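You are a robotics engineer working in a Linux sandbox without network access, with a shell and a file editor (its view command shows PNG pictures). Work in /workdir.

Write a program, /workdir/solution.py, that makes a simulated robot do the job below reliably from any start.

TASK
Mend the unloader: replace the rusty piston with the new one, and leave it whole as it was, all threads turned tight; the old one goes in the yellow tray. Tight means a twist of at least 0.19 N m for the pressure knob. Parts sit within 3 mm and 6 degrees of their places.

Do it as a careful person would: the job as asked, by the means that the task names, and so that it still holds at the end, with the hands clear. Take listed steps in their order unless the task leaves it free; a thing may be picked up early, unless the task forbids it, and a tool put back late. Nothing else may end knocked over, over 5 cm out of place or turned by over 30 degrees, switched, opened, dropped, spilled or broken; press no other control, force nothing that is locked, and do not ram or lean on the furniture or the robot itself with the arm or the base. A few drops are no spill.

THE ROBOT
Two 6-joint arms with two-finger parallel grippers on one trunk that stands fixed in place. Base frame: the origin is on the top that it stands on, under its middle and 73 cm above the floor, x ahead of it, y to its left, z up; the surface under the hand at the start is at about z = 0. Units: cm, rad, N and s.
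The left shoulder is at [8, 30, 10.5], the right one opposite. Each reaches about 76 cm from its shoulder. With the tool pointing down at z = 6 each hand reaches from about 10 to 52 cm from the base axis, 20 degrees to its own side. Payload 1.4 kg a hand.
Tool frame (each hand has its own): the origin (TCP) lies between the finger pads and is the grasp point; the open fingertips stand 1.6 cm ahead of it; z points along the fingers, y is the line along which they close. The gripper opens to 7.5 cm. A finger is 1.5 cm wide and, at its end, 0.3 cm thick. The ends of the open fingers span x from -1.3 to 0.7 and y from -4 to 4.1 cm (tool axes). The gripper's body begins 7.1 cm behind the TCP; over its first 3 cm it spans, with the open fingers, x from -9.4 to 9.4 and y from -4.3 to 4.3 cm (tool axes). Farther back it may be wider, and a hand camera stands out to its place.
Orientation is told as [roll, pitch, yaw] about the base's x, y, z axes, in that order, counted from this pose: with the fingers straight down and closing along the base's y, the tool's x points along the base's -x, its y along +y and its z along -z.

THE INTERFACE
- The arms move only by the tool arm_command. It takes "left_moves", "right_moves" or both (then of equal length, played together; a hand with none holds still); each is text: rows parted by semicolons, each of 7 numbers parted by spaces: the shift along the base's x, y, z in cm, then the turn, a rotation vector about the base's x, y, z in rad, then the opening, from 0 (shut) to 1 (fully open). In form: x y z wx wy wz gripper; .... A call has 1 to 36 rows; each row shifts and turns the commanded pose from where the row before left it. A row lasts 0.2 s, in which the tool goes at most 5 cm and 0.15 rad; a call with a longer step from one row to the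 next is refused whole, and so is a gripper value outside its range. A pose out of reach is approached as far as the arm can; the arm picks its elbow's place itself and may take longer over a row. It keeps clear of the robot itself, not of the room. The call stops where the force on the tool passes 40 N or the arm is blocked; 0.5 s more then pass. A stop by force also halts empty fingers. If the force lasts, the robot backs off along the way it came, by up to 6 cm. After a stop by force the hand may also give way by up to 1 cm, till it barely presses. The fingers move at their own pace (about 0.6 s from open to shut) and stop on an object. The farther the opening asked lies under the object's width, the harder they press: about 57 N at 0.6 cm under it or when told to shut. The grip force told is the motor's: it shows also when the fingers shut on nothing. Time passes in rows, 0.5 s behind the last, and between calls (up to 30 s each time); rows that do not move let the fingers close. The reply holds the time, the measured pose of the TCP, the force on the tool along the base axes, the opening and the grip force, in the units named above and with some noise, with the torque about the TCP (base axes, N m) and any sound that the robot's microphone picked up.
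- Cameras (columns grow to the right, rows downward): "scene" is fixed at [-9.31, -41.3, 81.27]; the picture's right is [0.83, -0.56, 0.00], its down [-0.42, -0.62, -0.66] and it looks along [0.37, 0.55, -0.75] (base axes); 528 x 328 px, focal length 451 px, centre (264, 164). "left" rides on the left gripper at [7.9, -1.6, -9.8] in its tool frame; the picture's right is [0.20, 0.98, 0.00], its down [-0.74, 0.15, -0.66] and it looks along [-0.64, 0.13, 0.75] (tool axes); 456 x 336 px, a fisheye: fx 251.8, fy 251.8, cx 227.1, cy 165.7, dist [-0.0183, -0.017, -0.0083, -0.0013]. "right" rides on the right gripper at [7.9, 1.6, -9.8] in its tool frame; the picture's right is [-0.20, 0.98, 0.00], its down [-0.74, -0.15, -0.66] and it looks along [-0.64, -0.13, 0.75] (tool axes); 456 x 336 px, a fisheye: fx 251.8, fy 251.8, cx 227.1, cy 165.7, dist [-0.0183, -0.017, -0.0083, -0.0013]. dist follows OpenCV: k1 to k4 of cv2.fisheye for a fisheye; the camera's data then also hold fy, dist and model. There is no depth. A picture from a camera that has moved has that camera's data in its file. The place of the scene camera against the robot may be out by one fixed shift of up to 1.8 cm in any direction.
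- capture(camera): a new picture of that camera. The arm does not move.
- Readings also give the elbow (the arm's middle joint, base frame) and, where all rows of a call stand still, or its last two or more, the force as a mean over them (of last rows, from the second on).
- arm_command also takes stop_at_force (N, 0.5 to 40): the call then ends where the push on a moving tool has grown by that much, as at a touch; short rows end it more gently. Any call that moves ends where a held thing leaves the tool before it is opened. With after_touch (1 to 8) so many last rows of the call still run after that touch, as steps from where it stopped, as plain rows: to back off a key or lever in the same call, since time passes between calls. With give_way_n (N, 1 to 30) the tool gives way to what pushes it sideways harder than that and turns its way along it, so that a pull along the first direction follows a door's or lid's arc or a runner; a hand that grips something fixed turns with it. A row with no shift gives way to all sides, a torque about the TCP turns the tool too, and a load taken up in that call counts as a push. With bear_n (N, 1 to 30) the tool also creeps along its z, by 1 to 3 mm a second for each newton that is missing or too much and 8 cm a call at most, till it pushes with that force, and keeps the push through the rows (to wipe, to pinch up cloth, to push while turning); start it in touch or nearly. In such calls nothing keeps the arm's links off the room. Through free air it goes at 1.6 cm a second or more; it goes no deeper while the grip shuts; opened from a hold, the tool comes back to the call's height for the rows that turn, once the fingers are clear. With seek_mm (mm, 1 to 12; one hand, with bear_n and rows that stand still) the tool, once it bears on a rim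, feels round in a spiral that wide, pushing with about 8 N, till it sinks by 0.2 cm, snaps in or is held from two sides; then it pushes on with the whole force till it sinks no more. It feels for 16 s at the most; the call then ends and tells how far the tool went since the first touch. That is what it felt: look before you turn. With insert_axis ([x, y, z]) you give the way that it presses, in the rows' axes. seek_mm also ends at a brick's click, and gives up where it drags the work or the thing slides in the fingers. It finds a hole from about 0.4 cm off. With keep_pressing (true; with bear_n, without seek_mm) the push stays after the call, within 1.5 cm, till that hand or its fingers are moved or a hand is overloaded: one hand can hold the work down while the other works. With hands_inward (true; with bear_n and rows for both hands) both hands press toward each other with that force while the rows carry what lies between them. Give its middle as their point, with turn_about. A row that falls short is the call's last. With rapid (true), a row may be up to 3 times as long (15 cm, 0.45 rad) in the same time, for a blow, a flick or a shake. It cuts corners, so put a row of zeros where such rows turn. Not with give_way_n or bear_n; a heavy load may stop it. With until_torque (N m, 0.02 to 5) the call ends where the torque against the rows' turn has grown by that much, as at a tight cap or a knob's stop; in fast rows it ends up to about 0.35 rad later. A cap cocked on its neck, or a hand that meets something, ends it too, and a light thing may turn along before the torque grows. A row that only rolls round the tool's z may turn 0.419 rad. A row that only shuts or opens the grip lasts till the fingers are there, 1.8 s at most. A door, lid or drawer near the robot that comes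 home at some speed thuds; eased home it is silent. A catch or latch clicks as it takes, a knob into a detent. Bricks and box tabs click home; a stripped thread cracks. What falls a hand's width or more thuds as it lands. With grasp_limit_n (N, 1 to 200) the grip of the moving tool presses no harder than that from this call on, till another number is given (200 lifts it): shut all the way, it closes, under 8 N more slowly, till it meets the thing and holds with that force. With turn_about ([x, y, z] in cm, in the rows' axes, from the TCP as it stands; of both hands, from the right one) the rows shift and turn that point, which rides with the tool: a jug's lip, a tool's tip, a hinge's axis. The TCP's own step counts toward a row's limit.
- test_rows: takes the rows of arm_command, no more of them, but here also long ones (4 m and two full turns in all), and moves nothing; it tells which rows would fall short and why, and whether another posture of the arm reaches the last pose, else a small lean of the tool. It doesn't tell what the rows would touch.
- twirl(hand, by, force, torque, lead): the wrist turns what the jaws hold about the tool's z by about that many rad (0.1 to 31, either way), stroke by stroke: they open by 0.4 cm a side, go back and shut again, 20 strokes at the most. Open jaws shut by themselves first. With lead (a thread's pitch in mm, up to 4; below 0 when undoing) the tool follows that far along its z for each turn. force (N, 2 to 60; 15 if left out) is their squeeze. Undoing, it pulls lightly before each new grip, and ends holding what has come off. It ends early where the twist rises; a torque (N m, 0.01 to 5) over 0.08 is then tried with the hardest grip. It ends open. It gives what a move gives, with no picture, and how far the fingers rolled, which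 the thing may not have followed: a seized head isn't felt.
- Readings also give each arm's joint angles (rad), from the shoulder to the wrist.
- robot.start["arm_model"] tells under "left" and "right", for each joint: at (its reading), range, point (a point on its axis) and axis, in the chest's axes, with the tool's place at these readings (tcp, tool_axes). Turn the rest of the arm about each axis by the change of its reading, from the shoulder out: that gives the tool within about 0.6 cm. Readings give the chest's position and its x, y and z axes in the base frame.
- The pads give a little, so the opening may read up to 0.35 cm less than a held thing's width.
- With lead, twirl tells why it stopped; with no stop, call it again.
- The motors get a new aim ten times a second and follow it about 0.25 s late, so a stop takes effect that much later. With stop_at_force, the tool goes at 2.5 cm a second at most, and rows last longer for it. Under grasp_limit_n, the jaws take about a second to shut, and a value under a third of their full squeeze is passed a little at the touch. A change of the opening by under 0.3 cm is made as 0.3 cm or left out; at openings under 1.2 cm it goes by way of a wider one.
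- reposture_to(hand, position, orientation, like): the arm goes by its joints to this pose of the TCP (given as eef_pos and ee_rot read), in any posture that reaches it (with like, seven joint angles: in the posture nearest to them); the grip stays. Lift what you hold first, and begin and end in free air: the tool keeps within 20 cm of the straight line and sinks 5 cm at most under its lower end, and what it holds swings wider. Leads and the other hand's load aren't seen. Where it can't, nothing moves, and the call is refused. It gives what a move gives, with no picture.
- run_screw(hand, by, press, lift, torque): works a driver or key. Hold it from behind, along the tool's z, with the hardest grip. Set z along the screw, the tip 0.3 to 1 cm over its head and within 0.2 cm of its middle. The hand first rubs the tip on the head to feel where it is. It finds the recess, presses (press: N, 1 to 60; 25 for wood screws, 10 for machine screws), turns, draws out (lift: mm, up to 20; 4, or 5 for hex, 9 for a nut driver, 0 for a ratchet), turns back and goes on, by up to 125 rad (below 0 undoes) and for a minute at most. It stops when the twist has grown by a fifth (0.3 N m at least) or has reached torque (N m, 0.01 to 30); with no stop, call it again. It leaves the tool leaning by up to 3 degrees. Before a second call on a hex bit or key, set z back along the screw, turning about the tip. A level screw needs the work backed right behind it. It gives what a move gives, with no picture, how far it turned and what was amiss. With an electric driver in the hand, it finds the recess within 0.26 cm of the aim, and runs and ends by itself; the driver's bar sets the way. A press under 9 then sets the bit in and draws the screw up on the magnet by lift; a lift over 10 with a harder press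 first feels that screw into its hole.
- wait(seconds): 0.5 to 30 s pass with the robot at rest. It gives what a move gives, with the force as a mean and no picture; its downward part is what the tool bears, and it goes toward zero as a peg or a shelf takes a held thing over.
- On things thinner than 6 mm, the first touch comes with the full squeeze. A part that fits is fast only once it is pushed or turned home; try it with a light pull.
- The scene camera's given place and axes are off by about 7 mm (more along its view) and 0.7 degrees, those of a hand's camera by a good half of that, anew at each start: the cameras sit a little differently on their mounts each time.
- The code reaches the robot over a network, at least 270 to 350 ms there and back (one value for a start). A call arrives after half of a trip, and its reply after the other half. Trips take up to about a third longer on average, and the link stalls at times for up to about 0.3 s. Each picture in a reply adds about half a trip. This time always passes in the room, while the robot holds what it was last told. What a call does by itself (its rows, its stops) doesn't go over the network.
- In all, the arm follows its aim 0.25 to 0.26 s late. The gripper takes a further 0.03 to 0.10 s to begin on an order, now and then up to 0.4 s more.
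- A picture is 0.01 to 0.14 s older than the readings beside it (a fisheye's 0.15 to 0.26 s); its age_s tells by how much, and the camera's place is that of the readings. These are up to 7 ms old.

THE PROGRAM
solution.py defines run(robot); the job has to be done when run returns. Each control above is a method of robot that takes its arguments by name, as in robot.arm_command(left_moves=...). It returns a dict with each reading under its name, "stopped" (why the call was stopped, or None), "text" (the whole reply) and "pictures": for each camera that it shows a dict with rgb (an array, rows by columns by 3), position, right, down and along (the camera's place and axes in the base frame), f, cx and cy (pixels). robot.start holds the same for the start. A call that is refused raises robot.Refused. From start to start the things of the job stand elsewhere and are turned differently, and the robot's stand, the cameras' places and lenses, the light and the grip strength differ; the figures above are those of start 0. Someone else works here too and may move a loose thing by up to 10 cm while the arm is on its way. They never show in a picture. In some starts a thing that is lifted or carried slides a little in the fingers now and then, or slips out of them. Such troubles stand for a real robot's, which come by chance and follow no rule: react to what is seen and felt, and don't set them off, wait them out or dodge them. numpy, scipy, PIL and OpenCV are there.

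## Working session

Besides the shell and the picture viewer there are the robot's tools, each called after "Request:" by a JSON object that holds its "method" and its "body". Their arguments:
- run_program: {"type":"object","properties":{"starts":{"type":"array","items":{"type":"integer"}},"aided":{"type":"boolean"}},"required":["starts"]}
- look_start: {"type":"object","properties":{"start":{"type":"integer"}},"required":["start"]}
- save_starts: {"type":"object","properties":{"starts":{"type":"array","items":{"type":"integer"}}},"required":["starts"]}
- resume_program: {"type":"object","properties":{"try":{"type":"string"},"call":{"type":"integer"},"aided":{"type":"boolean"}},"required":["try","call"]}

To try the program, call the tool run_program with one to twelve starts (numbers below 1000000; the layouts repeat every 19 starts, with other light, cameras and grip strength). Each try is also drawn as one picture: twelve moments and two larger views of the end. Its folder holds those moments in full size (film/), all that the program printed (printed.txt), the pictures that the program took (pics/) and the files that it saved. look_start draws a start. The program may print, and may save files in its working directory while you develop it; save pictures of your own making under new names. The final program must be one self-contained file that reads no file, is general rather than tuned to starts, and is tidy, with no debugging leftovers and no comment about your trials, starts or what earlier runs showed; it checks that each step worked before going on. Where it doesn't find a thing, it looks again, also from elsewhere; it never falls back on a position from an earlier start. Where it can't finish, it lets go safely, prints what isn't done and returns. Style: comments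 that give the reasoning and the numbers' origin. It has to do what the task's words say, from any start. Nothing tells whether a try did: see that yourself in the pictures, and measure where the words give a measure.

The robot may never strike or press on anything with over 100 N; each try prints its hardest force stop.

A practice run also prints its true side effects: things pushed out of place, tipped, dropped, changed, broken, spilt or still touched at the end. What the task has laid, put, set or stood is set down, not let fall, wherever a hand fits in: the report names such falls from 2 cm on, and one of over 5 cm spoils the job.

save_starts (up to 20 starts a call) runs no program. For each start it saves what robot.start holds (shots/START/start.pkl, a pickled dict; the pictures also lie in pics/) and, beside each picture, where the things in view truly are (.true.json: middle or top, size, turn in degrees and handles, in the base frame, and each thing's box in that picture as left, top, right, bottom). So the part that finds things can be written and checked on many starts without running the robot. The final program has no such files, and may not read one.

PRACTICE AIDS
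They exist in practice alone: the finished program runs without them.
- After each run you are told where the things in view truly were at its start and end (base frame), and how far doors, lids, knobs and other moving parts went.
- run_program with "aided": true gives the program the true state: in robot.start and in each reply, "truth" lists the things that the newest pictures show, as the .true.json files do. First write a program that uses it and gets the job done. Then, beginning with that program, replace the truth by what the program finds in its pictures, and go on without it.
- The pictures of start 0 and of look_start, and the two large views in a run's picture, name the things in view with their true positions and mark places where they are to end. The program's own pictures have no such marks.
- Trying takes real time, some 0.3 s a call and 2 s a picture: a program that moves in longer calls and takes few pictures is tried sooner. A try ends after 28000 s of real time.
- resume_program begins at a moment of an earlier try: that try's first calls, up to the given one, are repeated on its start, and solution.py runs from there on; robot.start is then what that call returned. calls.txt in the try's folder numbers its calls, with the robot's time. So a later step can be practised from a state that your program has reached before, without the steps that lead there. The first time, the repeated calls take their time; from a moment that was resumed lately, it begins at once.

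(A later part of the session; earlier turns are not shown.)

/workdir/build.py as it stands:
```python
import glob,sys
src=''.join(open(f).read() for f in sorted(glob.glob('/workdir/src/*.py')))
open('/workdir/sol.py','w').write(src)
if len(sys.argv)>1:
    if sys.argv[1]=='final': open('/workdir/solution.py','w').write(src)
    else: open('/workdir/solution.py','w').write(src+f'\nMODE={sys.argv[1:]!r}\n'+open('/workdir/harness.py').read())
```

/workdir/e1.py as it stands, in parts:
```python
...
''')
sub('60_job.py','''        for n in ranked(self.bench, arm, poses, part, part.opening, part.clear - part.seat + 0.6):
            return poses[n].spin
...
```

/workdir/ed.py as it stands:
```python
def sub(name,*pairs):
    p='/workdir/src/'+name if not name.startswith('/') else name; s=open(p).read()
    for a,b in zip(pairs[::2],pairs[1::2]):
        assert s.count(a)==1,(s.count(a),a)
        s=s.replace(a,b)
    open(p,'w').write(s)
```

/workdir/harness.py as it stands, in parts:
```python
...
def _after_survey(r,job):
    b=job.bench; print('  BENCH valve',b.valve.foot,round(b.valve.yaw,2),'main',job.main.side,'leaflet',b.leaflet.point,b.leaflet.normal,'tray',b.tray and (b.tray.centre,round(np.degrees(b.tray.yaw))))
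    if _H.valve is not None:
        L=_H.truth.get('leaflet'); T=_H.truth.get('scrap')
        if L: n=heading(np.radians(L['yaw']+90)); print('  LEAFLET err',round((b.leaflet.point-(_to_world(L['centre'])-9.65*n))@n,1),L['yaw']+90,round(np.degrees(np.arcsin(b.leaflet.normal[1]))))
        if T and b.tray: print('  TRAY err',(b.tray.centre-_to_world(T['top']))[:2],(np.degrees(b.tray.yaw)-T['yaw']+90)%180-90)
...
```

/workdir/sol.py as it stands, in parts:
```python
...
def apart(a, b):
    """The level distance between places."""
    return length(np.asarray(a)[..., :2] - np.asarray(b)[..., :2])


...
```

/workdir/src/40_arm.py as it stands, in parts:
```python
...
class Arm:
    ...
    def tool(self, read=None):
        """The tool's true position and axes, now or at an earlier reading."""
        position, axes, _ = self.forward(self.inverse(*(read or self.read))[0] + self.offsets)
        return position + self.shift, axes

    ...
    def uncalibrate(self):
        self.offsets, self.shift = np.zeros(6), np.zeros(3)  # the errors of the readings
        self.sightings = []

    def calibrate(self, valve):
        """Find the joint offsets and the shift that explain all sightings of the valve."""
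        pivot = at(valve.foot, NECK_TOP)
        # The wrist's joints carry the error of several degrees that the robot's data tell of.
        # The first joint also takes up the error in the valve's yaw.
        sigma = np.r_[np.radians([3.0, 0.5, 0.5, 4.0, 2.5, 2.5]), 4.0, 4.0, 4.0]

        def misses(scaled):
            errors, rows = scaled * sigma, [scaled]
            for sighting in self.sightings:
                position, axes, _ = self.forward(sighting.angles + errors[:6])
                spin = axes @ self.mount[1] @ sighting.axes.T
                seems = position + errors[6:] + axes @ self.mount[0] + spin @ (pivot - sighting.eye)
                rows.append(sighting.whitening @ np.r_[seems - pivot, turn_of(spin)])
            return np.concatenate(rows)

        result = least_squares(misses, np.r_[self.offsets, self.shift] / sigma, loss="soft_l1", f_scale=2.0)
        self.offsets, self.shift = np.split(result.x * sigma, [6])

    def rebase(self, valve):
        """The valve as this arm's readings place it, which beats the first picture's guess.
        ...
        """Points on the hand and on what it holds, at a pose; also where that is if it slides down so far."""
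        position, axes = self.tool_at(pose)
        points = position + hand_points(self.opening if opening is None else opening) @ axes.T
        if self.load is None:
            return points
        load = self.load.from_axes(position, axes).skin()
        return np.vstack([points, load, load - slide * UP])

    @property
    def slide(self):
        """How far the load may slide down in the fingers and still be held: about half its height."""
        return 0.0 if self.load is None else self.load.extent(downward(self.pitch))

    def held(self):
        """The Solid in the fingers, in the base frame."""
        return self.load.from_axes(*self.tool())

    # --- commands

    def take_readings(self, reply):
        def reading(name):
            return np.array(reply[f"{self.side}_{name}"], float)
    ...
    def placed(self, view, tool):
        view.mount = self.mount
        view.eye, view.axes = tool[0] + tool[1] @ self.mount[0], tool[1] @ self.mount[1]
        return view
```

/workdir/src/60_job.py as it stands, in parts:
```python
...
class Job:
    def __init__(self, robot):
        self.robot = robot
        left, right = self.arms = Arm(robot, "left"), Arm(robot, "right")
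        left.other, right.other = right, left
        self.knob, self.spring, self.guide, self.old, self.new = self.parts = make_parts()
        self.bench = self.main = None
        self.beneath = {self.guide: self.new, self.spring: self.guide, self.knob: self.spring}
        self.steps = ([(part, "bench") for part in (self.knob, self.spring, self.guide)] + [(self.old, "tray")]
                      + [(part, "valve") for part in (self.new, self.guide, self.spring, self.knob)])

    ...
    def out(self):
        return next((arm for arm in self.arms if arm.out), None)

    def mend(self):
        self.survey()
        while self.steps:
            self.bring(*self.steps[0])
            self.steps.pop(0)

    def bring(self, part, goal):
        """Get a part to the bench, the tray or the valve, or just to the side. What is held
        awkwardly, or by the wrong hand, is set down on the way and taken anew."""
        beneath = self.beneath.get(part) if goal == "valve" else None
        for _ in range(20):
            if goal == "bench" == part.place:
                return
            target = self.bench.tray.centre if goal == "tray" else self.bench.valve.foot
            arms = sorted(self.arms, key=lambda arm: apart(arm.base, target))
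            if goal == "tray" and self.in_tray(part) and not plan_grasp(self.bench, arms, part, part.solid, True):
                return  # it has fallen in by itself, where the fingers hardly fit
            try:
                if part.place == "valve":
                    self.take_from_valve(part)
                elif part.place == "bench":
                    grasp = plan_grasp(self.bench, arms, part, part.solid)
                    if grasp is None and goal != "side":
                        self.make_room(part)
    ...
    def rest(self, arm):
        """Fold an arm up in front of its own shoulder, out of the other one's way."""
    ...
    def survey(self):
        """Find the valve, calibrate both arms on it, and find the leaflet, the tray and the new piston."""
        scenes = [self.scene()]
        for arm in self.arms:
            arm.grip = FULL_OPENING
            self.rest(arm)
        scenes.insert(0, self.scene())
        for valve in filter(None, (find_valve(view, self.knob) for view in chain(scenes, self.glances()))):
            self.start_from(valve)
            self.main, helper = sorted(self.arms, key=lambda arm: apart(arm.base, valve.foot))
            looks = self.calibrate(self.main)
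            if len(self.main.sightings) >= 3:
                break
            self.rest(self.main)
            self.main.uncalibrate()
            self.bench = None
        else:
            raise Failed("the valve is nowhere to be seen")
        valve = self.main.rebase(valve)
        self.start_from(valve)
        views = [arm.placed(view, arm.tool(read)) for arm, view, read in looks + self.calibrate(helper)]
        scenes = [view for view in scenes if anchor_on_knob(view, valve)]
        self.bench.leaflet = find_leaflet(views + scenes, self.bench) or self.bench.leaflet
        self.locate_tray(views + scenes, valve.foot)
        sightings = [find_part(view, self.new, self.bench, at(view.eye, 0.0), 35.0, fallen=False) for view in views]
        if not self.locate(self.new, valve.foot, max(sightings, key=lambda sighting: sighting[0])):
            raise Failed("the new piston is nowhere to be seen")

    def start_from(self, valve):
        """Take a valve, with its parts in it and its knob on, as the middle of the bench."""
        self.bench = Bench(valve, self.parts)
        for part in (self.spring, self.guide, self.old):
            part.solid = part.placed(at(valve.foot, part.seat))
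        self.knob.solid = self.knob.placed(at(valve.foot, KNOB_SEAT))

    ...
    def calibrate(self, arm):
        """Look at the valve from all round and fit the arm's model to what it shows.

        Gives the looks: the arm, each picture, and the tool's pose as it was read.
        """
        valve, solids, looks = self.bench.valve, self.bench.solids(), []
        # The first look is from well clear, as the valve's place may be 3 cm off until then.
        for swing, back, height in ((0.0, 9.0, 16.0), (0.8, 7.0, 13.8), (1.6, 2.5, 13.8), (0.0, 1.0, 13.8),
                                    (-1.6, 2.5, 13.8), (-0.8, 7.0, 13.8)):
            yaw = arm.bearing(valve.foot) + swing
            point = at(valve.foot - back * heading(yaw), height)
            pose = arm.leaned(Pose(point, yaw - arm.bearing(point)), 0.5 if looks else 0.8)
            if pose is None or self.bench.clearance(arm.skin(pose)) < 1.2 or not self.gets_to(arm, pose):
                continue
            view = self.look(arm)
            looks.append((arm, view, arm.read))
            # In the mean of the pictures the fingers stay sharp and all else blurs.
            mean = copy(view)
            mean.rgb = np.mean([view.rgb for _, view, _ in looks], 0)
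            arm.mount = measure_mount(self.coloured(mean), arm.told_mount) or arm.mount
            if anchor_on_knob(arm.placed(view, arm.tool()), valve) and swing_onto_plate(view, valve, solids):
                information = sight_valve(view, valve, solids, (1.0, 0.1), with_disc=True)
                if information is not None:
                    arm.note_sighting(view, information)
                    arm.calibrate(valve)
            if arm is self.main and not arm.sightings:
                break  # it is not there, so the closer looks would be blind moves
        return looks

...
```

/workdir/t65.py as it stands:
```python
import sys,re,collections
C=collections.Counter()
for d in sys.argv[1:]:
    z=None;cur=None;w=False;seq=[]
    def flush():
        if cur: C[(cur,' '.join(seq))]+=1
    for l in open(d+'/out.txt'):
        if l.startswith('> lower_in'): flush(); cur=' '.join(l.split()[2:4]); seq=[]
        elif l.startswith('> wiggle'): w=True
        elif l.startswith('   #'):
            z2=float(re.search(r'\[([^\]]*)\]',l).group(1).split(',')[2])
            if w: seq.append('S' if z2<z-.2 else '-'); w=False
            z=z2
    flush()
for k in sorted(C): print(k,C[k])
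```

Request:
{"method": "run_program", "body": {"starts": [103,137,139,141,146,148,149,150,156,158,165,167], "aided": true}}

```text
start 103: the program ran to its end; ended at 575 s after 368 calls; force stops 0; side effects: none; picture: runs/041_start103/film.png
truly, at the start (base frame, cm): new piston middle [37.0, -9.5, 2.2], turned 72.0 degrees; pressure knob middle [29.5, -3.0, 7.4], turned -90.0 degrees; scrap top [20.1, -16.1, 0.4], turned -68.0 degrees; green spray tip middle [37.3, 26.5, 2.1], turned -90.0 degrees; red spray tip middle [32.9, 26.5, 2.1], turned -90.0 degrees; nozzle cone middle [30.5, -33.0, 3.4], turned -90.0 degrees; black spray tip middle [28.5, 26.5, 2.1], turned -90.0 degrees; rotor middle [33.5, -41.0, 1.9], turned -90.0 degrees; white spray tip middle [24.1, 26.5, 2.1], turned -90.0 degrees; control panel middle [32.0, 46.5, 2.3], turned -90.0 degrees; gauze filter middle [24.5, -41.0, 1.3], turned -90.0 degrees; leaflet middle [57.9, 46.5, 13.3], turned -90.0 degrees; nozzle inlet body middle [30.5, -52.0, 2.2], turned -90.0 degrees; yellow tray middle [20.1, -16.1, 1.1], turned -68.0 degrees; pressure gauge middle [18.3, 42.0, 1.4], turned -65.0 degrees; leaflet middle [57.9, -52.0, 13.3], turned -90.0 degrees
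truly, at the end (base frame, cm): new piston middle [29.5, -3.0, 5.2], turned 87.0 degrees; pressure knob middle [29.5, -3.0, 7.4], turned 73.0 degrees; rusty piston middle [19.9, -16.3, 2.6], turned -95.0 degrees; scrap top [20.1, -16.1, 0.4], turned -68.0 degrees; nozzle cone middle [30.5, -33.0, 3.4], turned -90.0 degrees; gauze filter middle [24.5, -41.0, 1.3], turned -90.0 degrees; rotor middle [33.5, -41.0, 1.9], turned -90.0 degrees; yellow tray middle [20.1, -16.1, 1.1], turned -68.0 degrees; nozzle inlet body middle [30.5, -52.0, 2.2], turned -90.0 degrees; leaflet middle [57.9, 46.5, 13.3], turned -90.0 degrees; leaflet middle [57.9, -52.0, 13.3], turned -90.0 degrees; leaflet middle [51.1, -3.2, 13.3], turned -87.0 degrees
['Done: the new piston is in the valve and the rusty one in the tray.', 'END', 'cpu 36 t 574.5 calls 368']

start 137: the program ran to its end; ended at 622 s after 391 calls; force stops 0; side effects: none; picture: runs/041_start137/film.png
truly, at the start (base frame, cm): new piston middle [40.4, 13.9, 2.2], turned -53.0 degrees; pressure knob middle [34.5, -3.0, 7.4], turned -90.0 degrees; scrap top [22.7, -19.6, 0.4], turned -128.0 degrees; red spray tip middle [37.9, 26.5, 2.1], turned -90.0 degrees; green spray tip middle [42.3, 26.5, 2.1], turned -90.0 degrees; nozzle cone middle [35.5, -33.0, 3.4], turned -90.0 degrees; black spray tip middle [33.5, 26.5, 2.1], turned -90.0 degrees; white spray tip middle [29.1, 26.5, 2.1], turned -90.0 degrees; rotor middle [38.5, -41.0, 1.9], turned -90.0 degrees; yellow spray tip middle [24.7, 26.5, 2.1], turned -90.0 degrees; gauze filter middle [29.5, -41.0, 1.3], turned -90.0 degrees; control panel middle [37.0, 46.5, 2.3], turned -90.0 degrees; hour meter middle [23.5, 34.0, 1.3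], turned -102.0 degrees; pressure gauge middle [23.3, 42.0, 1.4], turned -65.0 degrees; yellow tray middle [22.7, -19.6, 1.1], turned -128.0 degrees; nozzle inlet body middle [35.5, -52.0, 2.2], turned -90.0 degrees
truly, at the end (base frame, cm): new piston middle [34.5, -3.0, 5.2], turned -129.0 degrees; piston guide middle [34.5, -3.0, 5.9], turned -90.0 degrees; blue spring middle [34.5, -3.0, 8.1], turned -150.0 degrees; pressure knob middle [34.5, -3.0, 7.4], turned 122.0 degrees; rusty piston middle [22.8, -20.2, 2.6], turned -103.0 degrees; scrap top [22.7, -19.6, 0.4], turned -128.0 degrees; yellow spray tip middle [24.7, 26.5, 2.1], turned -90.0 degrees; white spray tip middle [29.1, 26.5, 2.1], turned -90.0 degrees; gauze filter middle [29.5, -41.0, 1.3], turned -90.0 degrees; nozzle cone middle [35.5, -33.0, 3.4], turned -90.0 degrees; black spray tip middle [33.5, 26.5, 2.1], turned -90.0 degrees; yellow tray middle [22.7, -19.6, 1.1], turned -128.0 degrees; red spray tip middle [37.9, 26.5, 2.1], turned -90.0 degrees; rotor middle [38.5, -41.0, 1.9], turned -90.0 degrees; control panel middle [37.0, 46.5, 2.3], turned -90.0 degrees; green spray tip middle [42.3, 26.5, 2.1], turned -90.0 degrees
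['Done: the new piston is in the valve and the rusty one in the tray.', 'END', 'cpu 30 t 621.8 calls 391']

start 139: the program ran to its end; ended at 589 s after 358 calls; force stops 0; side effects: none; picture: runs/041_start139/film.png
truly, at the start (base frame, cm): new piston middle [19.8, 8.7, 2.2], turned 161.0 degrees; pressure knob middle [29.5, -3.0, 7.4], turned -90.0 degrees; scrap top [15.1, -5.1, 0.4], turned -130.0 degrees; green spray tip middle [37.3, 26.5, 2.1], turned -90.0 degrees; red spray tip middle [32.9, 26.5, 2.1], turned -90.0 degrees; nozzle cone middle [30.5, -33.0, 3.4], turned -90.0 degrees; black spray tip middle [28.5, 26.5, 2.1], turned -90.0 degrees; rotor middle [33.5, -41.0, 1.9], turned -90.0 degrees; white spray tip middle [24.1, 26.5, 2.1], turned -90.0 degrees; control panel middle [32.0, 46.5, 2.3], turned -90.0 degrees; gauze filter middle [24.5, -41.0, 1.3], turned -90.0 degrees; yellow spray tip middle [19.7, 26.5, 2.1], turned -90.0 degrees; hour meter middle [18.5, 34.0, 1.3], turned -102.0 degrees; leaflet middle [57.9, 46.5, 13.3], turned -90.0 degrees; nozzle inlet body middle [30.5, -52.0, 2.2], turned -90.0 degrees; pressure gauge middle [18.3, 42.0, 1.4], turned -65.0 degrees
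truly, at the end (base frame, cm): new piston middle [29.5, -3.0, 5.2], turned 140.0 degrees; pressure knob middle [29.5, -3.0, 7.4], turned 83.0 degrees; rusty piston middle [15.2, -5.2, 2.6], turned -148.0 degrees; scrap top [15.1, -5.1, 0.4], turned -130.0 degrees; hour meter middle [18.5, 34.0, 1.3], turned -102.0 degrees; yellow spray tip middle [19.7, 26.5, 2.1], turned -90.0 degrees; white spray tip middle [24.1, 26.5, 2.1], turned -90.0 degrees; nozzle cone middle [30.5, -33.0, 3.4], turned -90.0 degrees; pressure gauge middle [18.3, 42.0, 1.4], turned -65.0 degrees; black spray tip middle [28.5, 26.5, 2.1], turned -90.0 degrees; gauze filter middle [24.5, -41.0, 1.3], turned -90.0 degrees; red spray tip middle [32.9, 26.5, 2.1], turned -90.0 degrees; rotor middle [33.5, -41.0, 1.9], turned -90.0 degrees; soap knob middle [18.8, 48.9, 0.9], turned -130.0 degrees; control panel middle [32.0, 46.5, 2.3], turned -90.0 degrees; green spray tip middle [37.3, 26.5, 2.1], turned -90.0 degrees
['Done: the new piston is in the valve and the rusty one in the tray.', 'END', 'cpu 29 t 588.7 calls 358']

start 141: the program ran to its end; ended at 917 s after 722 calls; force stops 0; side effects: none; picture: runs/041_start141/film.png
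truly, at the start (base frame, cm): new piston middle [37.0, -9.5, 2.2], turned 72.0 degrees; pressure knob middle [29.5, -3.0, 7.4], turned -90.0 degrees; green spray tip middle [37.3, 26.5, 2.1], turned -90.0 degrees; red spray tip middle [32.9, 26.5, 2.1], turned -90.0 degrees; nozzle cone middle [30.5, -33.0, 3.4], turned -90.0 degrees; black spray tip middle [28.5, 26.5, 2.1], turned -90.0 degrees; rotor middle [33.5, -41.0, 1.9], turned -90.0 degrees; white spray tip middle [24.1, 26.5, 2.1], turned -90.0 degrees; control panel middle [32.0, 46.5, 2.3], turned -90.0 degrees; gauze filter middle [24.5, -41.0, 1.3], turned -90.0 degrees; hour meter middle [18.5, 34.0, 1.3], turned -102.0 degrees; leaflet middle [57.9, 46.5, 13.3], turned -90.0 degrees; nozzle inlet body middle [30.5, -52.0, 2.2], turned -90.0 degrees; yellow tray middle [20.1, -16.1, 1.1], turned -68.0 degrees; pressure gauge middle [18.3, 42.0, 1.4], turned -65.0 degrees; leaflet middle [57.9, -52.0, 13.3], turned -90.0 degrees
truly, at the end (base frame, cm): new piston middle [32.6, -14.8, 2.2], turned 46.0 degrees; piston guide middle [13.1, -7.3, 1.1], turned 141.0 degrees; blue spring middle [20.6, 4.3, 1.6], turned -78.0 degrees; pressure knob middle [19.0, -2.9, 3.0], turned -69.0 degrees; rusty piston middle [20.1, -16.4, 2.6], turned -138.0 degrees; scrap top [20.1, -16.1, 0.4], turned -68.0 degrees; yellow spray tip middle [19.7, 26.5, 2.1], turned -90.0 degrees; hour meter middle [18.5, 34.0, 1.3], turned -102.0 degrees; white spray tip middle [24.1, 26.5, 2.1], turned -90.0 degrees; nozzle cone middle [30.5, -33.0, 3.4], turned -90.0 degrees; black spray tip middle [28.5, 26.5, 2.1], turned -90.0 degrees; gauze filter middle [24.5, -41.0, 1.3], turned -90.0 degrees; pressure gauge middle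 [18.3, 42.0, 1.4], turned -65.0 degrees; red spray tip middle [32.9, 26.5, 2.1], turned -90.0 degrees; rotor middle [33.5, -41.0, 1.9], turned -90.0 degrees; green spray tip middle [37.3, 26.5, 2.1], turned -90.0 degrees
['Stopped: the new piston does not get to the valve. Not done: new piston to the valve, guide to the valve, spring to the valve, knob to the valve.', 'END', 'cpu 92 t 916.8 calls 722']

start 146: the program ran to its end; ended at 549 s after 346 calls; force stops 0; side effects: none; picture: runs/041_start146/film.png
truly, at the start (base frame, cm): new piston middle [25.6, 7.2, 2.2], turned 10.0 degrees; pressure knob middle [29.5, -3.0, 7.4], turned -90.0 degrees; scrap top [26.5, -16.8, 0.4], turned -89.0 degrees; green spray tip middle [37.3, 26.5, 2.1], turned -90.0 degrees; red spray tip middle [32.9, 26.5, 2.1], turned -90.0 degrees; nozzle cone middle [30.5, -33.0, 3.4], turned -90.0 degrees; black spray tip middle [28.5, 26.5, 2.1], turned -90.0 degrees; rotor middle [33.5, -41.0, 1.9], turned -90.0 degrees; white spray tip middle [24.1, 26.5, 2.1], turned -90.0 degrees; control panel middle [32.0, 46.5, 2.3], turned -90.0 degrees; yellow tray middle [26.5, -16.8, 1.1], turned -89.0 degrees; gauze filter middle [24.5, -41.0, 1.3], turned -90.0 degrees; leaflet middle [57.9, 46.5, 13.3], turned -90.0 degrees; nozzle inlet body middle [30.5, -52.0, 2.2], turned -90.0 degrees; pressure gauge middle [18.3, 42.0, 1.4], turned -65.0 degrees; leaflet middle [57.9, -52.0, 13.3], turned -90.0 degrees
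truly, at the end (base frame, cm): new piston middle [29.5, -3.0, 5.2], turned -3.0 degrees; pressure knob middle [29.5, -3.0, 7.4], turned 73.0 degrees; rusty piston middle [26.0, -16.5, 2.6], turned -104.0 degrees; scrap top [26.5, -16.8, 0.4], turned -89.0 degrees; nozzle cone middle [30.5, -33.0, 3.4], turned -90.0 degrees; gauze filter middle [24.5, -41.0, 1.3], turned -90.0 degrees; rotor middle [33.5, -41.0, 1.9], turned -90.0 degrees; yellow tray middle [26.5, -16.8, 1.1], turned -89.0 degrees; nozzle inlet body middle [30.5, -52.0, 2.2], turned -90.0 degrees; leaflet middle [57.9, 46.5, 13.3], turned -90.0 degrees; leaflet middle [57.9, -52.0, 13.3], turned -90.0 degrees
['Done: the new piston is in the valve and the rusty one in the tray.', 'END', 'cpu 26 t 548.8 calls 346']

start 148: the program ran to its end; ended at 599 s after 373 calls; force stops 0; side effects: none; picture: runs/041_start148/film.png
truly, at the start (base frame, cm): new piston middle [16.4, 16.7, 2.2], turned 120.0 degrees; pressure knob middle [24.5, -3.0, 7.4], turned -90.0 degrees; scrap top [23.7, -20.6, 0.4], turned -68.0 degrees; green spray tip middle [32.3, 26.5, 2.1], turned -90.0 degrees; red spray tip middle [27.9, 26.5, 2.1], turned -90.0 degrees; nozzle cone middle [25.5, -33.0, 3.4], turned -90.0 degrees; black spray tip middle [23.5, 26.5, 2.1], turned -90.0 degrees; rotor middle [28.5, -41.0, 1.9], turned -90.0 degrees; leaflet middle [52.9, 46.5, 13.3], turned -90.0 degrees; yellow tray middle [23.7, -20.6, 1.1], turned -68.0 degrees; control panel middle [27.0, 46.5, 2.3], turned -90.0 degrees; white spray tip middle [19.1, 26.5, 2.1], turned -90.0 degrees; leaflet middle [50.5, -7.3, 13.3], turned -91.0 degrees; gauze filter middle [19.5, -41.0, 1.3], turned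 -90.0 degrees; leaflet middle [52.9, -52.0, 13.3], turned -90.0 degrees; yellow spray tip middle [14.7, 26.5, 2.1], turned -90.0 degrees
truly, at the end (base frame, cm): new piston middle [24.5, -3.0, 5.2], turned 98.0 degrees; pressure knob middle [24.5, -3.0, 7.4], turned 50.0 degrees; rusty piston middle [23.6, -20.8, 2.6], turned -74.0 degrees; scrap top [23.7, -20.6, 0.4], turned -68.0 degrees; nozzle cone middle [25.5, -33.0, 3.4], turned -90.0 degrees; white spray tip middle [19.1, 26.5, 2.1], turned -90.0 degrees; black spray tip middle [23.5, 26.5, 2.1], turned -90.0 degrees; yellow spray tip middle [14.7, 26.5, 2.1], turned -90.0 degrees; red spray tip middle [27.9, 26.5, 2.1], turned -90.0 degrees; gauze filter middle [19.5, -41.0, 1.3], turned -90.0 degrees; hour meter middle [13.5, 34.0, 1.3], turned -102.0 degrees; rotor middle [28.5, -41.0, 1.9], turned -90.0 degrees; green spray tip middle [32.3, 26.5, 2.1], turned -90.0 degrees; control panel middle [27.0, 46.5, 2.3], turned -90.0 degrees; yellow tray middle [23.7, -20.6, 1.1], turned -68.0 degrees; nozzle inlet body middle [25.5, -52.0, 2.2], turned -90.0 degrees
['Done: the new piston is in the valve and the rusty one in the tray.', 'END', 'cpu 31 t 599.0 calls 373']

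start 149: the program ran to its end; ended at 586 s after 366 calls; force stops 0; side effects: none; picture: runs/041_start149/film.png
truly, at the start (base frame, cm): new piston middle [22.2, 11.9, 2.2], turned -51.0 degrees; pressure knob middle [29.5, -3.0, 7.4], turned -90.0 degrees; scrap top [18.5, -10.3, 0.4], turned -78.0 degrees; green spray tip middle [37.3, 26.5, 2.1], turned -90.0 degrees; red spray tip middle [32.9, 26.5, 2.1], turned -90.0 degrees; nozzle cone middle [30.5, -33.0, 3.4], turned -90.0 degrees; black spray tip middle [28.5, 26.5, 2.1], turned -90.0 degrees; rotor middle [33.5, -41.0, 1.9], turned -90.0 degrees; white spray tip middle [24.1, 26.5, 2.1], turned -90.0 degrees; control panel middle [32.0, 46.5, 2.3], turned -90.0 degrees; gauze filter middle [24.5, -41.0, 1.3], turned -90.0 degrees; yellow spray tip middle [19.7, 26.5, 2.1], turned -90.0 degrees; hour meter middle [18.5, 34.0, 1.3], turned -102.0 degrees; leaflet middle [57.9, 46.5, 13.3], turned -90.0 degrees; nozzle inlet body middle [30.5, -52.0, 2.2], turned -90.0 degrees; pressure gauge middle [18.3, 42.0, 1.4], turned -65.0 degrees
truly, at the end (base frame, cm): new piston middle [29.5, -3.0, 5.2], turned -71.0 degrees; pressure knob middle [29.5, -3.0, 7.4], turned 91.0 degrees; rusty piston middle [18.0, -10.6, 2.6], turned -81.0 degrees; scrap top [18.5, -10.3, 0.4], turned -78.0 degrees; yellow spray tip middle [19.7, 26.5, 2.1], turned -90.0 degrees; hour meter middle [18.5, 34.0, 1.3], turned -102.0 degrees; white spray tip middle [24.1, 26.5, 2.1], turned -90.0 degrees; nozzle cone middle [30.5, -33.0, 3.4], turned -90.0 degrees; black spray tip middle [28.5, 26.5, 2.1], turned -90.0 degrees; gauze filter middle [24.5, -41.0, 1.3], turned -90.0 degrees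; pressure gauge middle [18.3, 42.0, 1.4], turned -65.0 degrees; red spray tip middle [32.9, 26.5, 2.1], turned -90.0 degrees; rotor middle [33.5, -41.0, 1.9], turned -90.0 degrees; green spray tip middle [37.3, 26.5, 2.1], turned -90.0 degrees; control panel middle [32.0, 46.5, 2.3], turned -90.0 degrees; nozzle inlet body middle [30.5, -52.0, 2.2], turned -90.0 degrees
['Done: the new piston is in the valve and the rusty one in the tray.', 'END', 'cpu 32 t 585.7 calls 366']

start 150: the program ran to its end; ended at 690 s after 437 calls; force stops 0; side effects: none; picture: runs/041_start150/film.png
truly, at the start (base frame, cm): new piston middle [25.0, -9.2, 2.2], turned 63.0 degrees; pressure knob middle [29.5, -3.0, 7.4], turned -90.0 degrees; scrap top [32.8, 14.8, 0.4], turned -148.0 degrees; green spray tip middle [37.3, 26.5, 2.1], turned -90.0 degrees; red spray tip middle [32.9, 26.5, 2.1], turned -90.0 degrees; nozzle cone middle [30.5, -33.0, 3.4], turned -90.0 degrees; black spray tip middle [28.5, 26.5, 2.1], turned -90.0 degrees; rotor middle [33.5, -41.0, 1.9], turned -90.0 degrees; white spray tip middle [24.1, 26.5, 2.1], turned -90.0 degrees; yellow tray middle [32.8, 14.8, 1.1], turned -148.0 degrees; control panel middle [32.0, 46.5, 2.3], turned -90.0 degrees; gauze filter middle [24.5, -41.0, 1.3], turned -90.0 degrees; yellow spray tip middle [19.7, 26.5, 2.1], turned -90.0 degrees; hour meter middle [18.5, 34.0, 1.3], turned -102.0 degrees; leaflet middle [57.9, 46.5, 13.3], turned -90.0 degrees; nozzle inlet body middle [30.5, -52.0, 2.2], turned -90.0 degrees
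truly, at the end (base frame, cm): new piston middle [29.5, -3.0, 5.2], turned -63.0 degrees; pressure knob middle [29.5, -3.0, 7.4], turned 118.0 degrees; rusty piston middle [31.9, 12.8, 2.6], turned -38.0 degrees; scrap top [32.8, 14.8, 0.4], turned -148.0 degrees; hour meter middle [18.5, 34.0, 1.3], turned -102.0 degrees; yellow spray tip middle [19.7, 26.5, 2.1], turned -90.0 degrees; white spray tip middle [24.1, 26.5, 2.1], turned -90.0 degrees; nozzle cone middle [30.5, -33.0, 3.4], turned -90.0 degrees; black spray tip middle [28.5, 26.5, 2.1], turned -90.0 degrees; pressure gauge middle [18.3, 42.0, 1.4], turned -65.0 degrees; gauze filter middle [24.5, -41.0, 1.3], turned -90.0 degrees; red spray tip middle [32.9, 26.5, 2.1], turned -90.0 degrees; rotor middle [33.5, -41.0, 1.9], turned -90.0 degrees; soap knob middle [18.8, 48.9, 0.9], turned -130.0 degrees; control panel middle [32.0, 46.5, 2.3], turned -90.0 degrees; green spray tip middle [37.3, 26.5, 2.1], turned -90.0 degrees
['Done: the new piston is in the valve and the rusty one in the tray.', 'END', 'cpu 50 t 690.1 calls 437']

start 156: the program ran to its end; ended at 613 s after 398 calls; force stops 0; side effects: none; picture: runs/041_start156/film.png
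truly, at the start (base frame, cm): new piston middle [40.4, 13.9, 2.2], turned -53.0 degrees; pressure knob middle [34.5, -3.0, 7.4], turned -90.0 degrees; scrap top [22.7, -19.6, 0.4], turned -128.0 degrees; red spray tip middle [37.9, 26.5, 2.1], turned -90.0 degrees; green spray tip middle [42.3, 26.5, 2.1], turned -90.0 degrees; nozzle cone middle [35.5, -33.0, 3.4], turned -90.0 degrees; black spray tip middle [33.5, 26.5, 2.1], turned -90.0 degrees; white spray tip middle [29.1, 26.5, 2.1], turned -90.0 degrees; rotor middle [38.5, -41.0, 1.9], turned -90.0 degrees; yellow spray tip middle [24.7, 26.5, 2.1], turned -90.0 degrees; gauze filter middle [29.5, -41.0, 1.3], turned -90.0 degrees; control panel middle [37.0, 46.5, 2.3], turned -90.0 degrees; hour meter middle [23.5, 34.0, 1.3], turned -102.0 degrees; pressure gauge middle [23.3, 42.0, 1.4], turned -65.0 degrees; yellow tray middle [22.7, -19.6, 1.1], turned -128.0 degrees; nozzle inlet body middle [35.5, -52.0, 2.2], turned -90.0 degrees
truly, at the end (base frame, cm): new piston middle [34.5, -3.0, 5.2], turned -120.0 degrees; piston guide middle [34.5, -3.0, 5.9], turned -92.0 degrees; blue spring middle [34.5, -3.0, 8.1], turned -159.0 degrees; pressure knob middle [34.5, -3.0, 7.4], turned 123.0 degrees; rusty piston middle [22.4, -20.1, 2.6], turned -102.0 degrees; scrap top [22.7, -19.6, 0.4], turned -128.0 degrees; hour meter middle [23.5, 34.0, 1.3], turned -102.0 degrees; yellow spray tip middle [24.7, 26.5, 2.1], turned -90.0 degrees; white spray tip middle [29.1, 26.5, 2.1], turned -90.0 degrees; pressure gauge middle [23.3, 42.0, 1.4], turned -65.0 degrees; gauze filter middle [29.5, -41.0, 1.3], turned -90.0 degrees; nozzle cone middle [35.5, -33.0, 3.4], turned -90.0 degrees; black spray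 tip middle [33.5, 26.5, 2.1], turned -90.0 degrees; yellow tray middle [22.7, -19.6, 1.1], turned -128.0 degrees; soap knob middle [23.8, 48.9, 0.9], turned -130.0 degrees; red spray tip middle [37.9, 26.5, 2.1], turned -90.0 degrees
['Done: the new piston is in the valve and the rusty one in the tray.', 'END', 'cpu 30 t 612.6 calls 398']

start 158: the program ran to its end; ended at 559 s after 357 calls; force stops 0; side effects: none; picture: runs/041_start158/film.png
truly, at the start (base frame, cm): new piston middle [19.8, 8.7, 2.2], turned 161.0 degrees; pressure knob middle [29.5, -3.0, 7.4], turned -90.0 degrees; scrap top [15.1, -5.1, 0.4], turned -130.0 degrees; green spray tip middle [37.3, 26.5, 2.1], turned -90.0 degrees; red spray tip middle [32.9, 26.5, 2.1], turned -90.0 degrees; nozzle cone middle [30.5, -33.0, 3.4], turned -90.0 degrees; black spray tip middle [28.5, 26.5, 2.1], turned -90.0 degrees; rotor middle [33.5, -41.0, 1.9], turned -90.0 degrees; white spray tip middle [24.1, 26.5, 2.1], turned -90.0 degrees; control panel middle [32.0, 46.5, 2.3], turned -90.0 degrees; gauze filter middle [24.5, -41.0, 1.3], turned -90.0 degrees; yellow spray tip middle [19.7, 26.5, 2.1], turned -90.0 degrees; hour meter middle [18.5, 34.0, 1.3], turned -102.0 degrees; leaflet middle [57.9, 46.5, 13.3], turned -90.0 degrees; nozzle inlet body middle [30.5, -52.0, 2.2], turned -90.0 degrees; pressure gauge middle [18.3, 42.0, 1.4], turned -65.0 degrees
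truly, at the end (base frame, cm): new piston middle [29.5, -3.0, 5.2], turned 139.0 degrees; pressure knob middle [29.5, -3.0, 7.4], turned 76.0 degrees; rusty piston middle [15.1, -5.3, 2.6], turned -163.0 degrees; scrap top [15.1, -5.1, 0.4], turned -130.0 degrees; hour meter middle [18.5, 34.0, 1.3], turned -102.0 degrees; yellow spray tip middle [19.7, 26.5, 2.1], turned -90.0 degrees; white spray tip middle [24.1, 26.5, 2.1], turned -90.0 degrees; nozzle cone middle [30.5, -33.0, 3.4], turned -90.0 degrees; pressure gauge middle [18.3, 42.0, 1.4], turned -65.0 degrees; black spray tip middle [28.5, 26.5, 2.1], turned -90.0 degrees; gauze filter middle [24.5, -41.0, 1.3], turned -90.0 degrees; red spray tip middle [32.9, 26.5, 2.1], turned -90.0 degrees; rotor middle [33.5, -41.0, 1.9], turned -90.0 degrees; soap knob middle [18.8, 48.9, 0.9], turned -130.0 degrees; control panel middle [32.0, 46.5, 2.3], turned -90.0 degrees; green spray tip middle [37.3, 26.5, 2.1], turned -90.0 degrees
['Done: the new piston is in the valve and the rusty one in the tray.', 'END', 'cpu 28 t 559.0 calls 357']

start 165: the program ran to its end; ended at 567 s after 357 calls; force stops 0; side effects: none; picture: runs/041_start165/film.png
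truly, at the start (base frame, cm): new piston middle [25.6, 7.2, 2.2], turned 10.0 degrees; pressure knob middle [29.5, -3.0, 7.4], turned -90.0 degrees; scrap top [26.5, -16.8, 0.4], turned -89.0 degrees; green spray tip middle [37.3, 26.5, 2.1], turned -90.0 degrees; red spray tip middle [32.9, 26.5, 2.1], turned -90.0 degrees; nozzle cone middle [30.5, -33.0, 3.4], turned -90.0 degrees; black spray tip middle [28.5, 26.5, 2.1], turned -90.0 degrees; rotor middle [33.5, -41.0, 1.9], turned -90.0 degrees; white spray tip middle [24.1, 26.5, 2.1], turned -90.0 degrees; control panel middle [32.0, 46.5, 2.3], turned -90.0 degrees; yellow tray middle [26.5, -16.8, 1.1], turned -89.0 degrees; gauze filter middle [24.5, -41.0, 1.3], turned -90.0 degrees; yellow spray tip middle [19.7, 26.5, 2.1], turned -90.0 degrees; hour meter middle [18.5, 34.0, 1.3], turned -102.0 degrees; leaflet middle [57.9, 46.5, 13.3], turned -90.0 degrees; nozzle inlet body middle [30.5, -52.0, 2.2], turned -90.0 degrees
truly, at the end (base frame, cm): new piston middle [29.5, -3.0, 5.2], turned -3.0 degrees; pressure knob middle [29.5, -3.0, 7.4], turned 75.0 degrees; rusty piston middle [26.4, -16.8, 2.6], turned -105.0 degrees; scrap top [26.5, -16.8, 0.4], turned -89.0 degrees; yellow spray tip middle [19.7, 26.5, 2.1], turned -90.0 degrees; white spray tip middle [24.1, 26.5, 2.1], turned -90.0 degrees; hour meter middle [18.5, 34.0, 1.3], turned -102.0 degrees; nozzle cone middle [30.5, -33.0, 3.4], turned -90.0 degrees; black spray tip middle [28.5, 26.5, 2.1], turned -90.0 degrees; gauze filter middle [24.5, -41.0, 1.3], turned -90.0 degrees; pressure gauge middle [18.3, 42.0, 1.4], turned -65.0 degrees; red spray tip middle [32.9, 26.5, 2.1], turned -90.0 degrees; rotor middle [33.5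, -41.0, 1.9], turned -90.0 degrees; green spray tip middle [37.3, 26.5, 2.1], turned -90.0 degrees; control panel middle [32.0, 46.5, 2.3], turned -90.0 degrees; yellow tray middle [26.5, -16.8, 1.1], turned -89.0 degrees
['Done: the new piston is in the valve and the rusty one in the tray.', 'END', 'cpu 28 t 566.4 calls 357']

start 167: the program ran to its end; ended at 585 s after 355 calls; force stops 0; side effects: none; picture: runs/041_start167/film.png
truly, at the start (base frame, cm): new piston middle [16.4, 16.7, 2.2], turned 120.0 degrees; pressure knob middle [24.5, -3.0, 7.4], turned -90.0 degrees; scrap top [23.7, -20.6, 0.4], turned -68.0 degrees; green spray tip middle [32.3, 26.5, 2.1], turned -90.0 degrees; red spray tip middle [27.9, 26.5, 2.1], turned -90.0 degrees; nozzle cone middle [25.5, -33.0, 3.4], turned -90.0 degrees; black spray tip middle [23.5, 26.5, 2.1], turned -90.0 degrees; rotor middle [28.5, -41.0, 1.9], turned -90.0 degrees; leaflet middle [52.9, 46.5, 13.3], turned -90.0 degrees; yellow tray middle [23.7, -20.6, 1.1], turned -68.0 degrees; control panel middle [27.0, 46.5, 2.3], turned -90.0 degrees; leaflet middle [50.5, -7.3, 13.3], turned -91.0 degrees; gauze filter middle [19.5, -41.0, 1.3], turned -90.0 degrees; leaflet middle [52.9, -52.0, 13.3], turned -90.0 degrees; nozzle inlet body middle [25.5, -52.0, 2.2], turned -90.0 degrees; hour meter middle [13.5, 34.0, 1.3], turned -102.0 degrees
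truly, at the end (base frame, cm): new piston middle [24.5, -3.0, 5.2], turned 99.0 degrees; pressure knob middle [24.5, -3.0, 7.4], turned 91.0 degrees; rusty piston middle [24.1, -20.6, 2.6], turned -75.0 degrees; scrap top [23.7, -20.6, 0.4], turned -68.0 degrees; nozzle cone middle [25.5, -33.0, 3.4], turned -90.0 degrees; white spray tip middle [19.1, 26.5, 2.1], turned -90.0 degrees; black spray tip middle [23.5, 26.5, 2.1], turned -90.0 degrees; red spray tip middle [27.9, 26.5, 2.1], turned -90.0 degrees; hour meter middle [13.5, 34.0, 1.3], turned -102.0 degrees; gauze filter middle [19.5, -41.0, 1.3], turned -90.0 degrees; rotor middle [28.5, -41.0, 1.9], turned -90.0 degrees; green spray tip middle [32.3, 26.5, 2.1], turned -90.0 degrees; pressure gauge middle [13.3, 42.0, 1.4], turned -65.0 degrees; control panel middle [27.0, 46.5, 2.3], turned -90.0 degrees; yellow tray middle [23.7, -20.6, 1.1], turned -68.0 degrees; nozzle inlet body middle [25.5, -52.0, 2.2], turned -90.0 degrees
['Done: the new piston is in the valve and the rusty one in the tray.', 'END', 'cpu 31 t 585.1 calls 355']
```

```bash
cd /workdir
python t65.py runs/041_start*; python anom.py runs/041_start* | grep -v HELD | grep -v "start141" | cut -c1-170 | awk '!s[$1 $2 $3 $4 $5 $6]++' | head -40;  awk '/> bring new/{f=1} f' runs/041_start141/out.txt | head -42 | cut -c1-170
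```

```text
('right guide', '-') 10
('right guide', 'S -') 1
('right knob', '-') 11
('right new', '-') 11
('right spring', '-') 11
runs/041_start103 wiggles 4 {'take': 9, 'park': 3, 'inse': 4} cpu 36 t 574.5 calls 368
     CAL left 5 of 6 dq
   take_bench guide #219 t333 |   PART guide #221 [0.   0.18 0.16] tilt 0 believed 0 CHANGED at [ 36.19 -21.19   0.87]
runs/041_start137 wiggles 4 {'take': 9, 'park': 4, 'inse': 5} cpu 30 t 621.8 calls 391
runs/041_start139 wiggles 4 {'take': 8, 'park': 3, 'inse': 4} cpu 29 t 588.7 calls 358
   park right new piston #339 |    #346 t485.0 r n9 [3F[1.5, 0.7, -0.1] Tz0.02 op0.0 !! stopped in row 4 (right hand): the held thing left the tool; the commanded pose is
   recover new piston #346 t4 | > recover new piston #346 t485.0
   take_bench new piston #359 |   SLID new piston #372 [ 0.13 -0.01 -0.43]
   park right new piston #372 |   GRASP new piston left spin 0.86 pitch 0.7 op 4.4
   park right new piston #704 | Stopped: the new piston does not get to the valve. Not done: new piston to the valve, guide to the valve, spring to the valve, knob to the
runs/041_start146 wiggles 4 {'take': 8, 'park': 3, 'inse': 4} cpu 26 t 548.8 calls 346
     CAL left 4 of 6 dq
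runs/041_start148 wiggles 5 {'take': 8, 'park': 3, 'inse': 4} cpu 31 t 599.0 calls 373
runs/041_start149 wiggles 4 {'take': 8, 'park': 3, 'inse': 4} cpu 32 t 585.7 calls 366
   insert right knob spring # |   VALVEFIX [-0.36  0.21 -0.03]
runs/041_start150 wiggles 4 {'take': 11, 'park': 5, 'inse': 7} cpu 50 t 690.1 calls 437
   insert right new piston #1 |    #181 t304.9 r n13 [F[-1.6, -1.1, -1.8] Tz0.0 op0.0 !! stopped in row 6 (right hand): the held thing left the tool; the commanded pose i
   recover new piston #181 t3 | > recover new piston #181 t304.9
   park right new piston #195 |   GRASP new piston right spin -0.62 pitch -0.57 op 4.4
   park right new piston #233 |   SLID new piston #241 [0.29 0.01 0.3 ]
   take_bench new piston #254 |   SLID new piston #264 [-0.05  0.02  1.24]
runs/041_start156 wiggles 4 {'take': 9, 'park': 4, 'inse': 5} cpu 30 t 612.6 calls 398
runs/041_start158 wiggles 4 {'take': 8, 'park': 3, 'inse': 4} cpu 28 t 559.0 calls 357
runs/041_start165 wiggles 4 {'take': 8, 'park': 3, 'inse': 4} cpu 28 t 566.4 calls 357
runs/041_start167 wiggles 4 {'take': 8, 'park': 3, 'inse': 4} cpu 31 t 585.1 calls 355
> bring new piston valve #178 t292.6
  GRASP new piston right spin 0.90 pitch 0.0 op 4.4
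> take_from_bench new piston #179 t292.6
> rest left #179 t292.6
   #180 t301.8 l n36 [20.38, 31.97, 16.09] [0.003, -0.015, 0.166] F[-2.0, -0.9, -0.9] Tz0.0 op4.37  
   #181 t303.1 l n3 [20.39, 31.96, 16.09] [0.003, -0.015, 0.164] F[0.0, -0.4, -0.6] Tz0.0 op4.37  
   #182 t308.4 r n22 [37.19, -9.23, 9.59] [-0.045, -0.009, 1.489] F[0.4, -0.4, 0.5] Tz-0.03 op4.4  
  FOUND new piston #183 r2.0 0.43 (array([37.66, -8.37,  2.13]), 0)
  PART new piston #183 [ 0.07 -0.21  0.02] tilt 0 believed 0 same at [37.66 -8.37  2.13]
   #184 t311.4 r n7 [36.88, -8.99, 7.31] [-0.046, -0.01, 1.492] F[-2.0, -2.6, -1.4] Tz0.0 op4.4  
  FOUND new piston #185 r2.0 0.42 (array([37.7 , -8.44,  2.17]), 0)
  PART new piston #185 [ 0.03 -0.14 -0.02] tilt 0 believed 0 same at [37.7  -8.44  2.17]
   #186 t313.5 r n3 [37.06, -8.91, 5.06] [-0.047, -0.012, 1.49] F[0.8, 0.8, 0.1] Tz0.0 op4.4  
   #187 t314.5 r n1 [37.02, -8.9, 4.9] [-0.047, -0.011, 1.496] F[0.5, 0.8, 0.2] Tz-0.03 op4.4  
  FOUND new piston #188 r2.0 0.41 (array([37.68, -8.38,  2.08]), 0)
  PART new piston #188 [ 0.05 -0.2   0.07] tilt 0 believed 0 same at [37.68 -8.38  2.08]
   #189 t316.5 r n1 [37.0, -8.89, 4.87] [-0.046, -0.009, 1.503] F[-0.4, -0.6, -0.3] Tz-0.01 op1.06  
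   #190 t317.9 r n3 [36.82, -9.06, 6.78] [-0.035, 0.0, 1.51] F[0.2, 0.0, -1.4] Tz0.02 op1.06  
  HELD new piston #191 true-believed (tool axes) [ 0.11 -0.12  0.06] tilt 1 believed 0.7
> insert right new piston #191 t317.9
> park right new piston #191 t317.9
  SPOT new piston (array([ 33.23, -13.84,   0.  ]), np.float64(0.9)) pitch 0.00
   #198 t323.7 r n11 [32.43, -14.47, 11.58] [-0.037, -0.003, 1.447] F[0.6, 0.7, -0.8] Tz0.02 op1.06  
  HELD new piston #199 true-believed (tool axes) [-0.01  0.15  0.01] tilt 1 believed 0.6
   #200 t326.4 r n6 [32.41, -14.49, 5.52] [-0.044, -0.01, 1.447] F[-2.1, -0.3, -0.5] Tz-0.07 op1.06  
   #201 t327.4 r n1 [32.52, -14.37, 5.32] [-0.046, -0.014, 1.447] F[0.0, -0.1, 0.1] Tz0.0 op1.06  
   #202 t328.4 r n1 [32.42, -14.35, 4.85] [-0.045, -0.014, 1.442] F[1.2, 1.9, -0.1] Tz-0.02 op1.04  
   #203 t329.4 r n1 [32.45, -14.37, 4.8] [-0.045, -0.014, 1.44] F[-0.4, 1.3, 4.4] Tz-0.01 op1.04  
   #204 t330.5 r n1 [32.47, -14.39, 4.74] [-0.045, -0.018, 1.44] F[-2.2, -1.3, 4.6] Tz-0.02 op1.04  
   #205 t331.5 r n1 [32.47, -14.4, 4.8] [-0.047, -0.016, 1.44] F[1.0, 0.7, 2.4] Tz0.0 op1.04  
   #206 t332.7 r n1 [32.46, -14.39, 4.77] [-0.043, -0.021, 1.44] F[-0.3, 0.1, 0.2] Tz-0.04 op4.34  
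   #207 t334.5 r n5 [32.41, -14.52, 9.11] [-0.037, -0.014, 1.442] F[-0.6, -0.6, -1.2] Tz-0.04 op4.34  
  FOUND new piston #208 r2.0 0.37 (array([ 33.21, -13.87,   2.1 ]), 0)
  PART new piston #208 [-0.08 -0.01  0.05] tilt 0 believed 0 same at [ 33.21 -13.87   2.1 ]
  GRASP new piston right spin 0.90 pitch 0.0 op 4.4
> take_from_bench new piston #209 t334.5
   #210 t337.5 r n6 [32.43, -14.45, 9.29] [-0.043, -0.011, 1.442] F[-0.2, 0.2, -0.8] Tz-0.02 op4.34  
  FOUND new piston #211 r2.0 0.34 (array([ 33.19, -13.81,   2.08]), 0)
  FOUND new piston #211 r12.0 0.34 (array([ 33.19, -13.81,   2.08]), 0)
  PART new piston #211 [-0.07 -0.07  0.07] tilt 0 believed 0 same at [ 33.19 -13.81   2.08]
   #212 t344.8 r n7 [32.42, -14.36, 7.19] [-0.045, -0.012, 1.442] F[0.8, 0.1, 0.0] Tz0.0 op4.34  
  FOUND new piston #213 r2.0 0.40 (array([ 33.17, -13.86,   2.17]), 0)
```

```bash
cd /workdir && grep -E "CAL|BENCH" runs/041_start141/out.txt | cut -c1-140; python - <<'E'
from ed import sub
sub('60_job.py','''            target = self.bench.tray.centre if goal == "tray" else self.bench.valve.foot
            arms = sorted(self.arms, key=lambda arm: apart(arm.base, target))
''','''            arms = self.nearest(self.bench.tray.centre) if goal == "tray" else [self.main, self.main.other]
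''','''    def mend(self):
''','''    def nearest(self, place):
        """Both arms, the one nearer to a place first."""
        return sorted(self.arms, key=lambda arm: apart(arm.base, place))

    def mend(self):
''','''            self.main, helper = sorted(self.arms, key=lambda arm: apart(arm.base, valve.foot))
            looks = self.calibrate(self.main)
            if len(self.main.sightings) >= 3:
                break
            self.rest(self.main)
            self.main.uncalibrate()
''','''            first, second = self.nearest(valve.foot)
            looks = self.calibrate(first)
            if first.calibrated:
                break
            self.rest(first)
            first.uncalibrate()
''','''        valve = self.main.rebase(valve)
        self.start_from(valve)
        views = [arm.placed(view, arm.tool(read)) for arm, view, read in looks + self.calibrate(helper)]
''','''        valve = first.rebase(valve)
        self.start_from(valve)
        views = [arm.placed(view, arm.tool(read)) for arm, view, read in looks + self.calibrate(second)]
        self.main = next(arm for arm in self.nearest(valve.foot) if arm.calibrated)
''','if arm is self.main and not arm.sightings:','if not (arm.sightings or arm.other.sightings):',
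'''        self.bench = self.main = None
''','''        self.bench = None
        self.main = None  # the arm that does all work in the valve
''')
sub('40_arm.py','''    def calibrate(self, valve):
''','''    @property
    def calibrated(self):
        return len(self.sightings) >= 3  # from three sides, each of the nine errors shows

    def calibrate(self, valve):
''')
sub('/workdir/harness.py',"'main',job.main.side","'main',job.main.side")
E
cat > marg.py <<'E'
"""margins over logged runs"""
import sys,re,collections,numpy as np
M=collections.defaultdict(list)
for d in sys.argv[1:]:
    step=''
    for l in open(d+'/out.txt'):
        w=l.split(); t=d[5:].replace('_start',':')
        if l.startswith('> '): step=w[1]
        if l.startswith('  CAL'): M['cal'].append((int(w[2]),t+w[1][0]))
        if l.startswith('  INVALVE'): M['invalve '+w[1]].append((float(l.split('#')[1].split()[1]),t+'#'+l.split('#')[1].split()[0]))
        if l.startswith('  FOUND') and ' r2.0 ' in l and 'None' not in l and l.rstrip().endswith(' 0)'): M['found '+w[1]].append((float(l.split('#')[1].split()[2]),t+'#'+l.split('#')[1].split()[0]))
        if 'knob holds' in l: M['twist'].append((float(w[3]),t)); M['turns'].append((float(w[7]),t))
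for k in sorted(M):
    v=sorted(M[k]); print(k,len(v),'median',v[len(v)//2][0],'max',v[-1][0],'low',*[f'{a}({b})' for a,b in v[:4]])
E
python marg.py runs/03[69]_start* runs/041_start*
```

```text
  CAL left 5 of 6 dq [ 0.21  0.12 -0.16 -2.96 -0.07  1.62] shift [-2.49  3.22  0.14] mount [ 0.09 -0.09 -0.48]
  CAL right 6 of 6 dq [ 0.34  0.33  0.18  1.6  -1.4   0.59] shift [ 1.74  0.5  -0.08] mount [0.35 0.25 0.57]
  BENCH valve [30.23 -2.08  0.  ] 0.0 main left leaflet [42.63 -2.08  0.  ] [1.   0.06 0.  ] tray (array([ 20.8 , -15.59,   0.  ]), 112)
cal 64 median 6 max 6 low 4(036:70l) 4(041:146l) 4(041:165l) 5(036:62l)
found guide 123 median 0.97 max 1.0 low 0.62(036:66#222) 0.68(036:66#219) 0.81(039:103#160) 0.82(041:146#211)
found knob 133 median 0.89 max 0.99 low 0.63(039:112#301) 0.67(036:70#297) 0.68(036:69#267) 0.69(041:146#277)
found new 177 median 0.43 max 0.6 low 0.32(036:61#196) 0.32(041:167#183) 0.33(036:61#168) 0.34(036:61#172)
found rusty 32 median 0.97 max 1.0 low 0.68(041:150#169) 0.85(039:112#181) 0.89(039:115#176) 0.9(036:62#157)
found spring 121 median 0.94 max 1.0 low 0.47(036:62#231) 0.6(036:60#251) 0.62(039:117#248) 0.63(039:103#278)
invalve guide 94 median 0.89 max 1.0 low 0.39(036:62#224) 0.4(041:158#249) 0.41(036:63#256) 0.48(041:139#236)
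invalve knob 30 median 0.83 max 0.9 low 0.66(041:146#345) 0.73(039:113#381) 0.73(041:167#354) 0.74(036:70#374)
invalve new 90 median 0.75 max 0.98 low 0.49(036:61#224) 0.51(039:118#241) 0.51(041:148#217) 0.51(041:158#212)
invalve rusty 1 median 0.41 max 0.41 low 0.41(036:65#162)
invalve spring 104 median 0.9 max 1.0 low 0.71(041:146#285) 0.72(036:63#291) 0.72(041:158#279) 0.74(041:146#268)
turns 19 median 4.01 max 4.02 low 3.99(039:114) 3.99(039:115) 4.0(039:113) 4.0(039:116)
twist 19 median 0.78 max 1.05 low 0.62(039:117) 0.65(041:167) 0.67(041:137) 0.67(041:165)
```

```bash
cd /workdir
python build.py dev && python -c "import solution"
```

```text
(no output)
```

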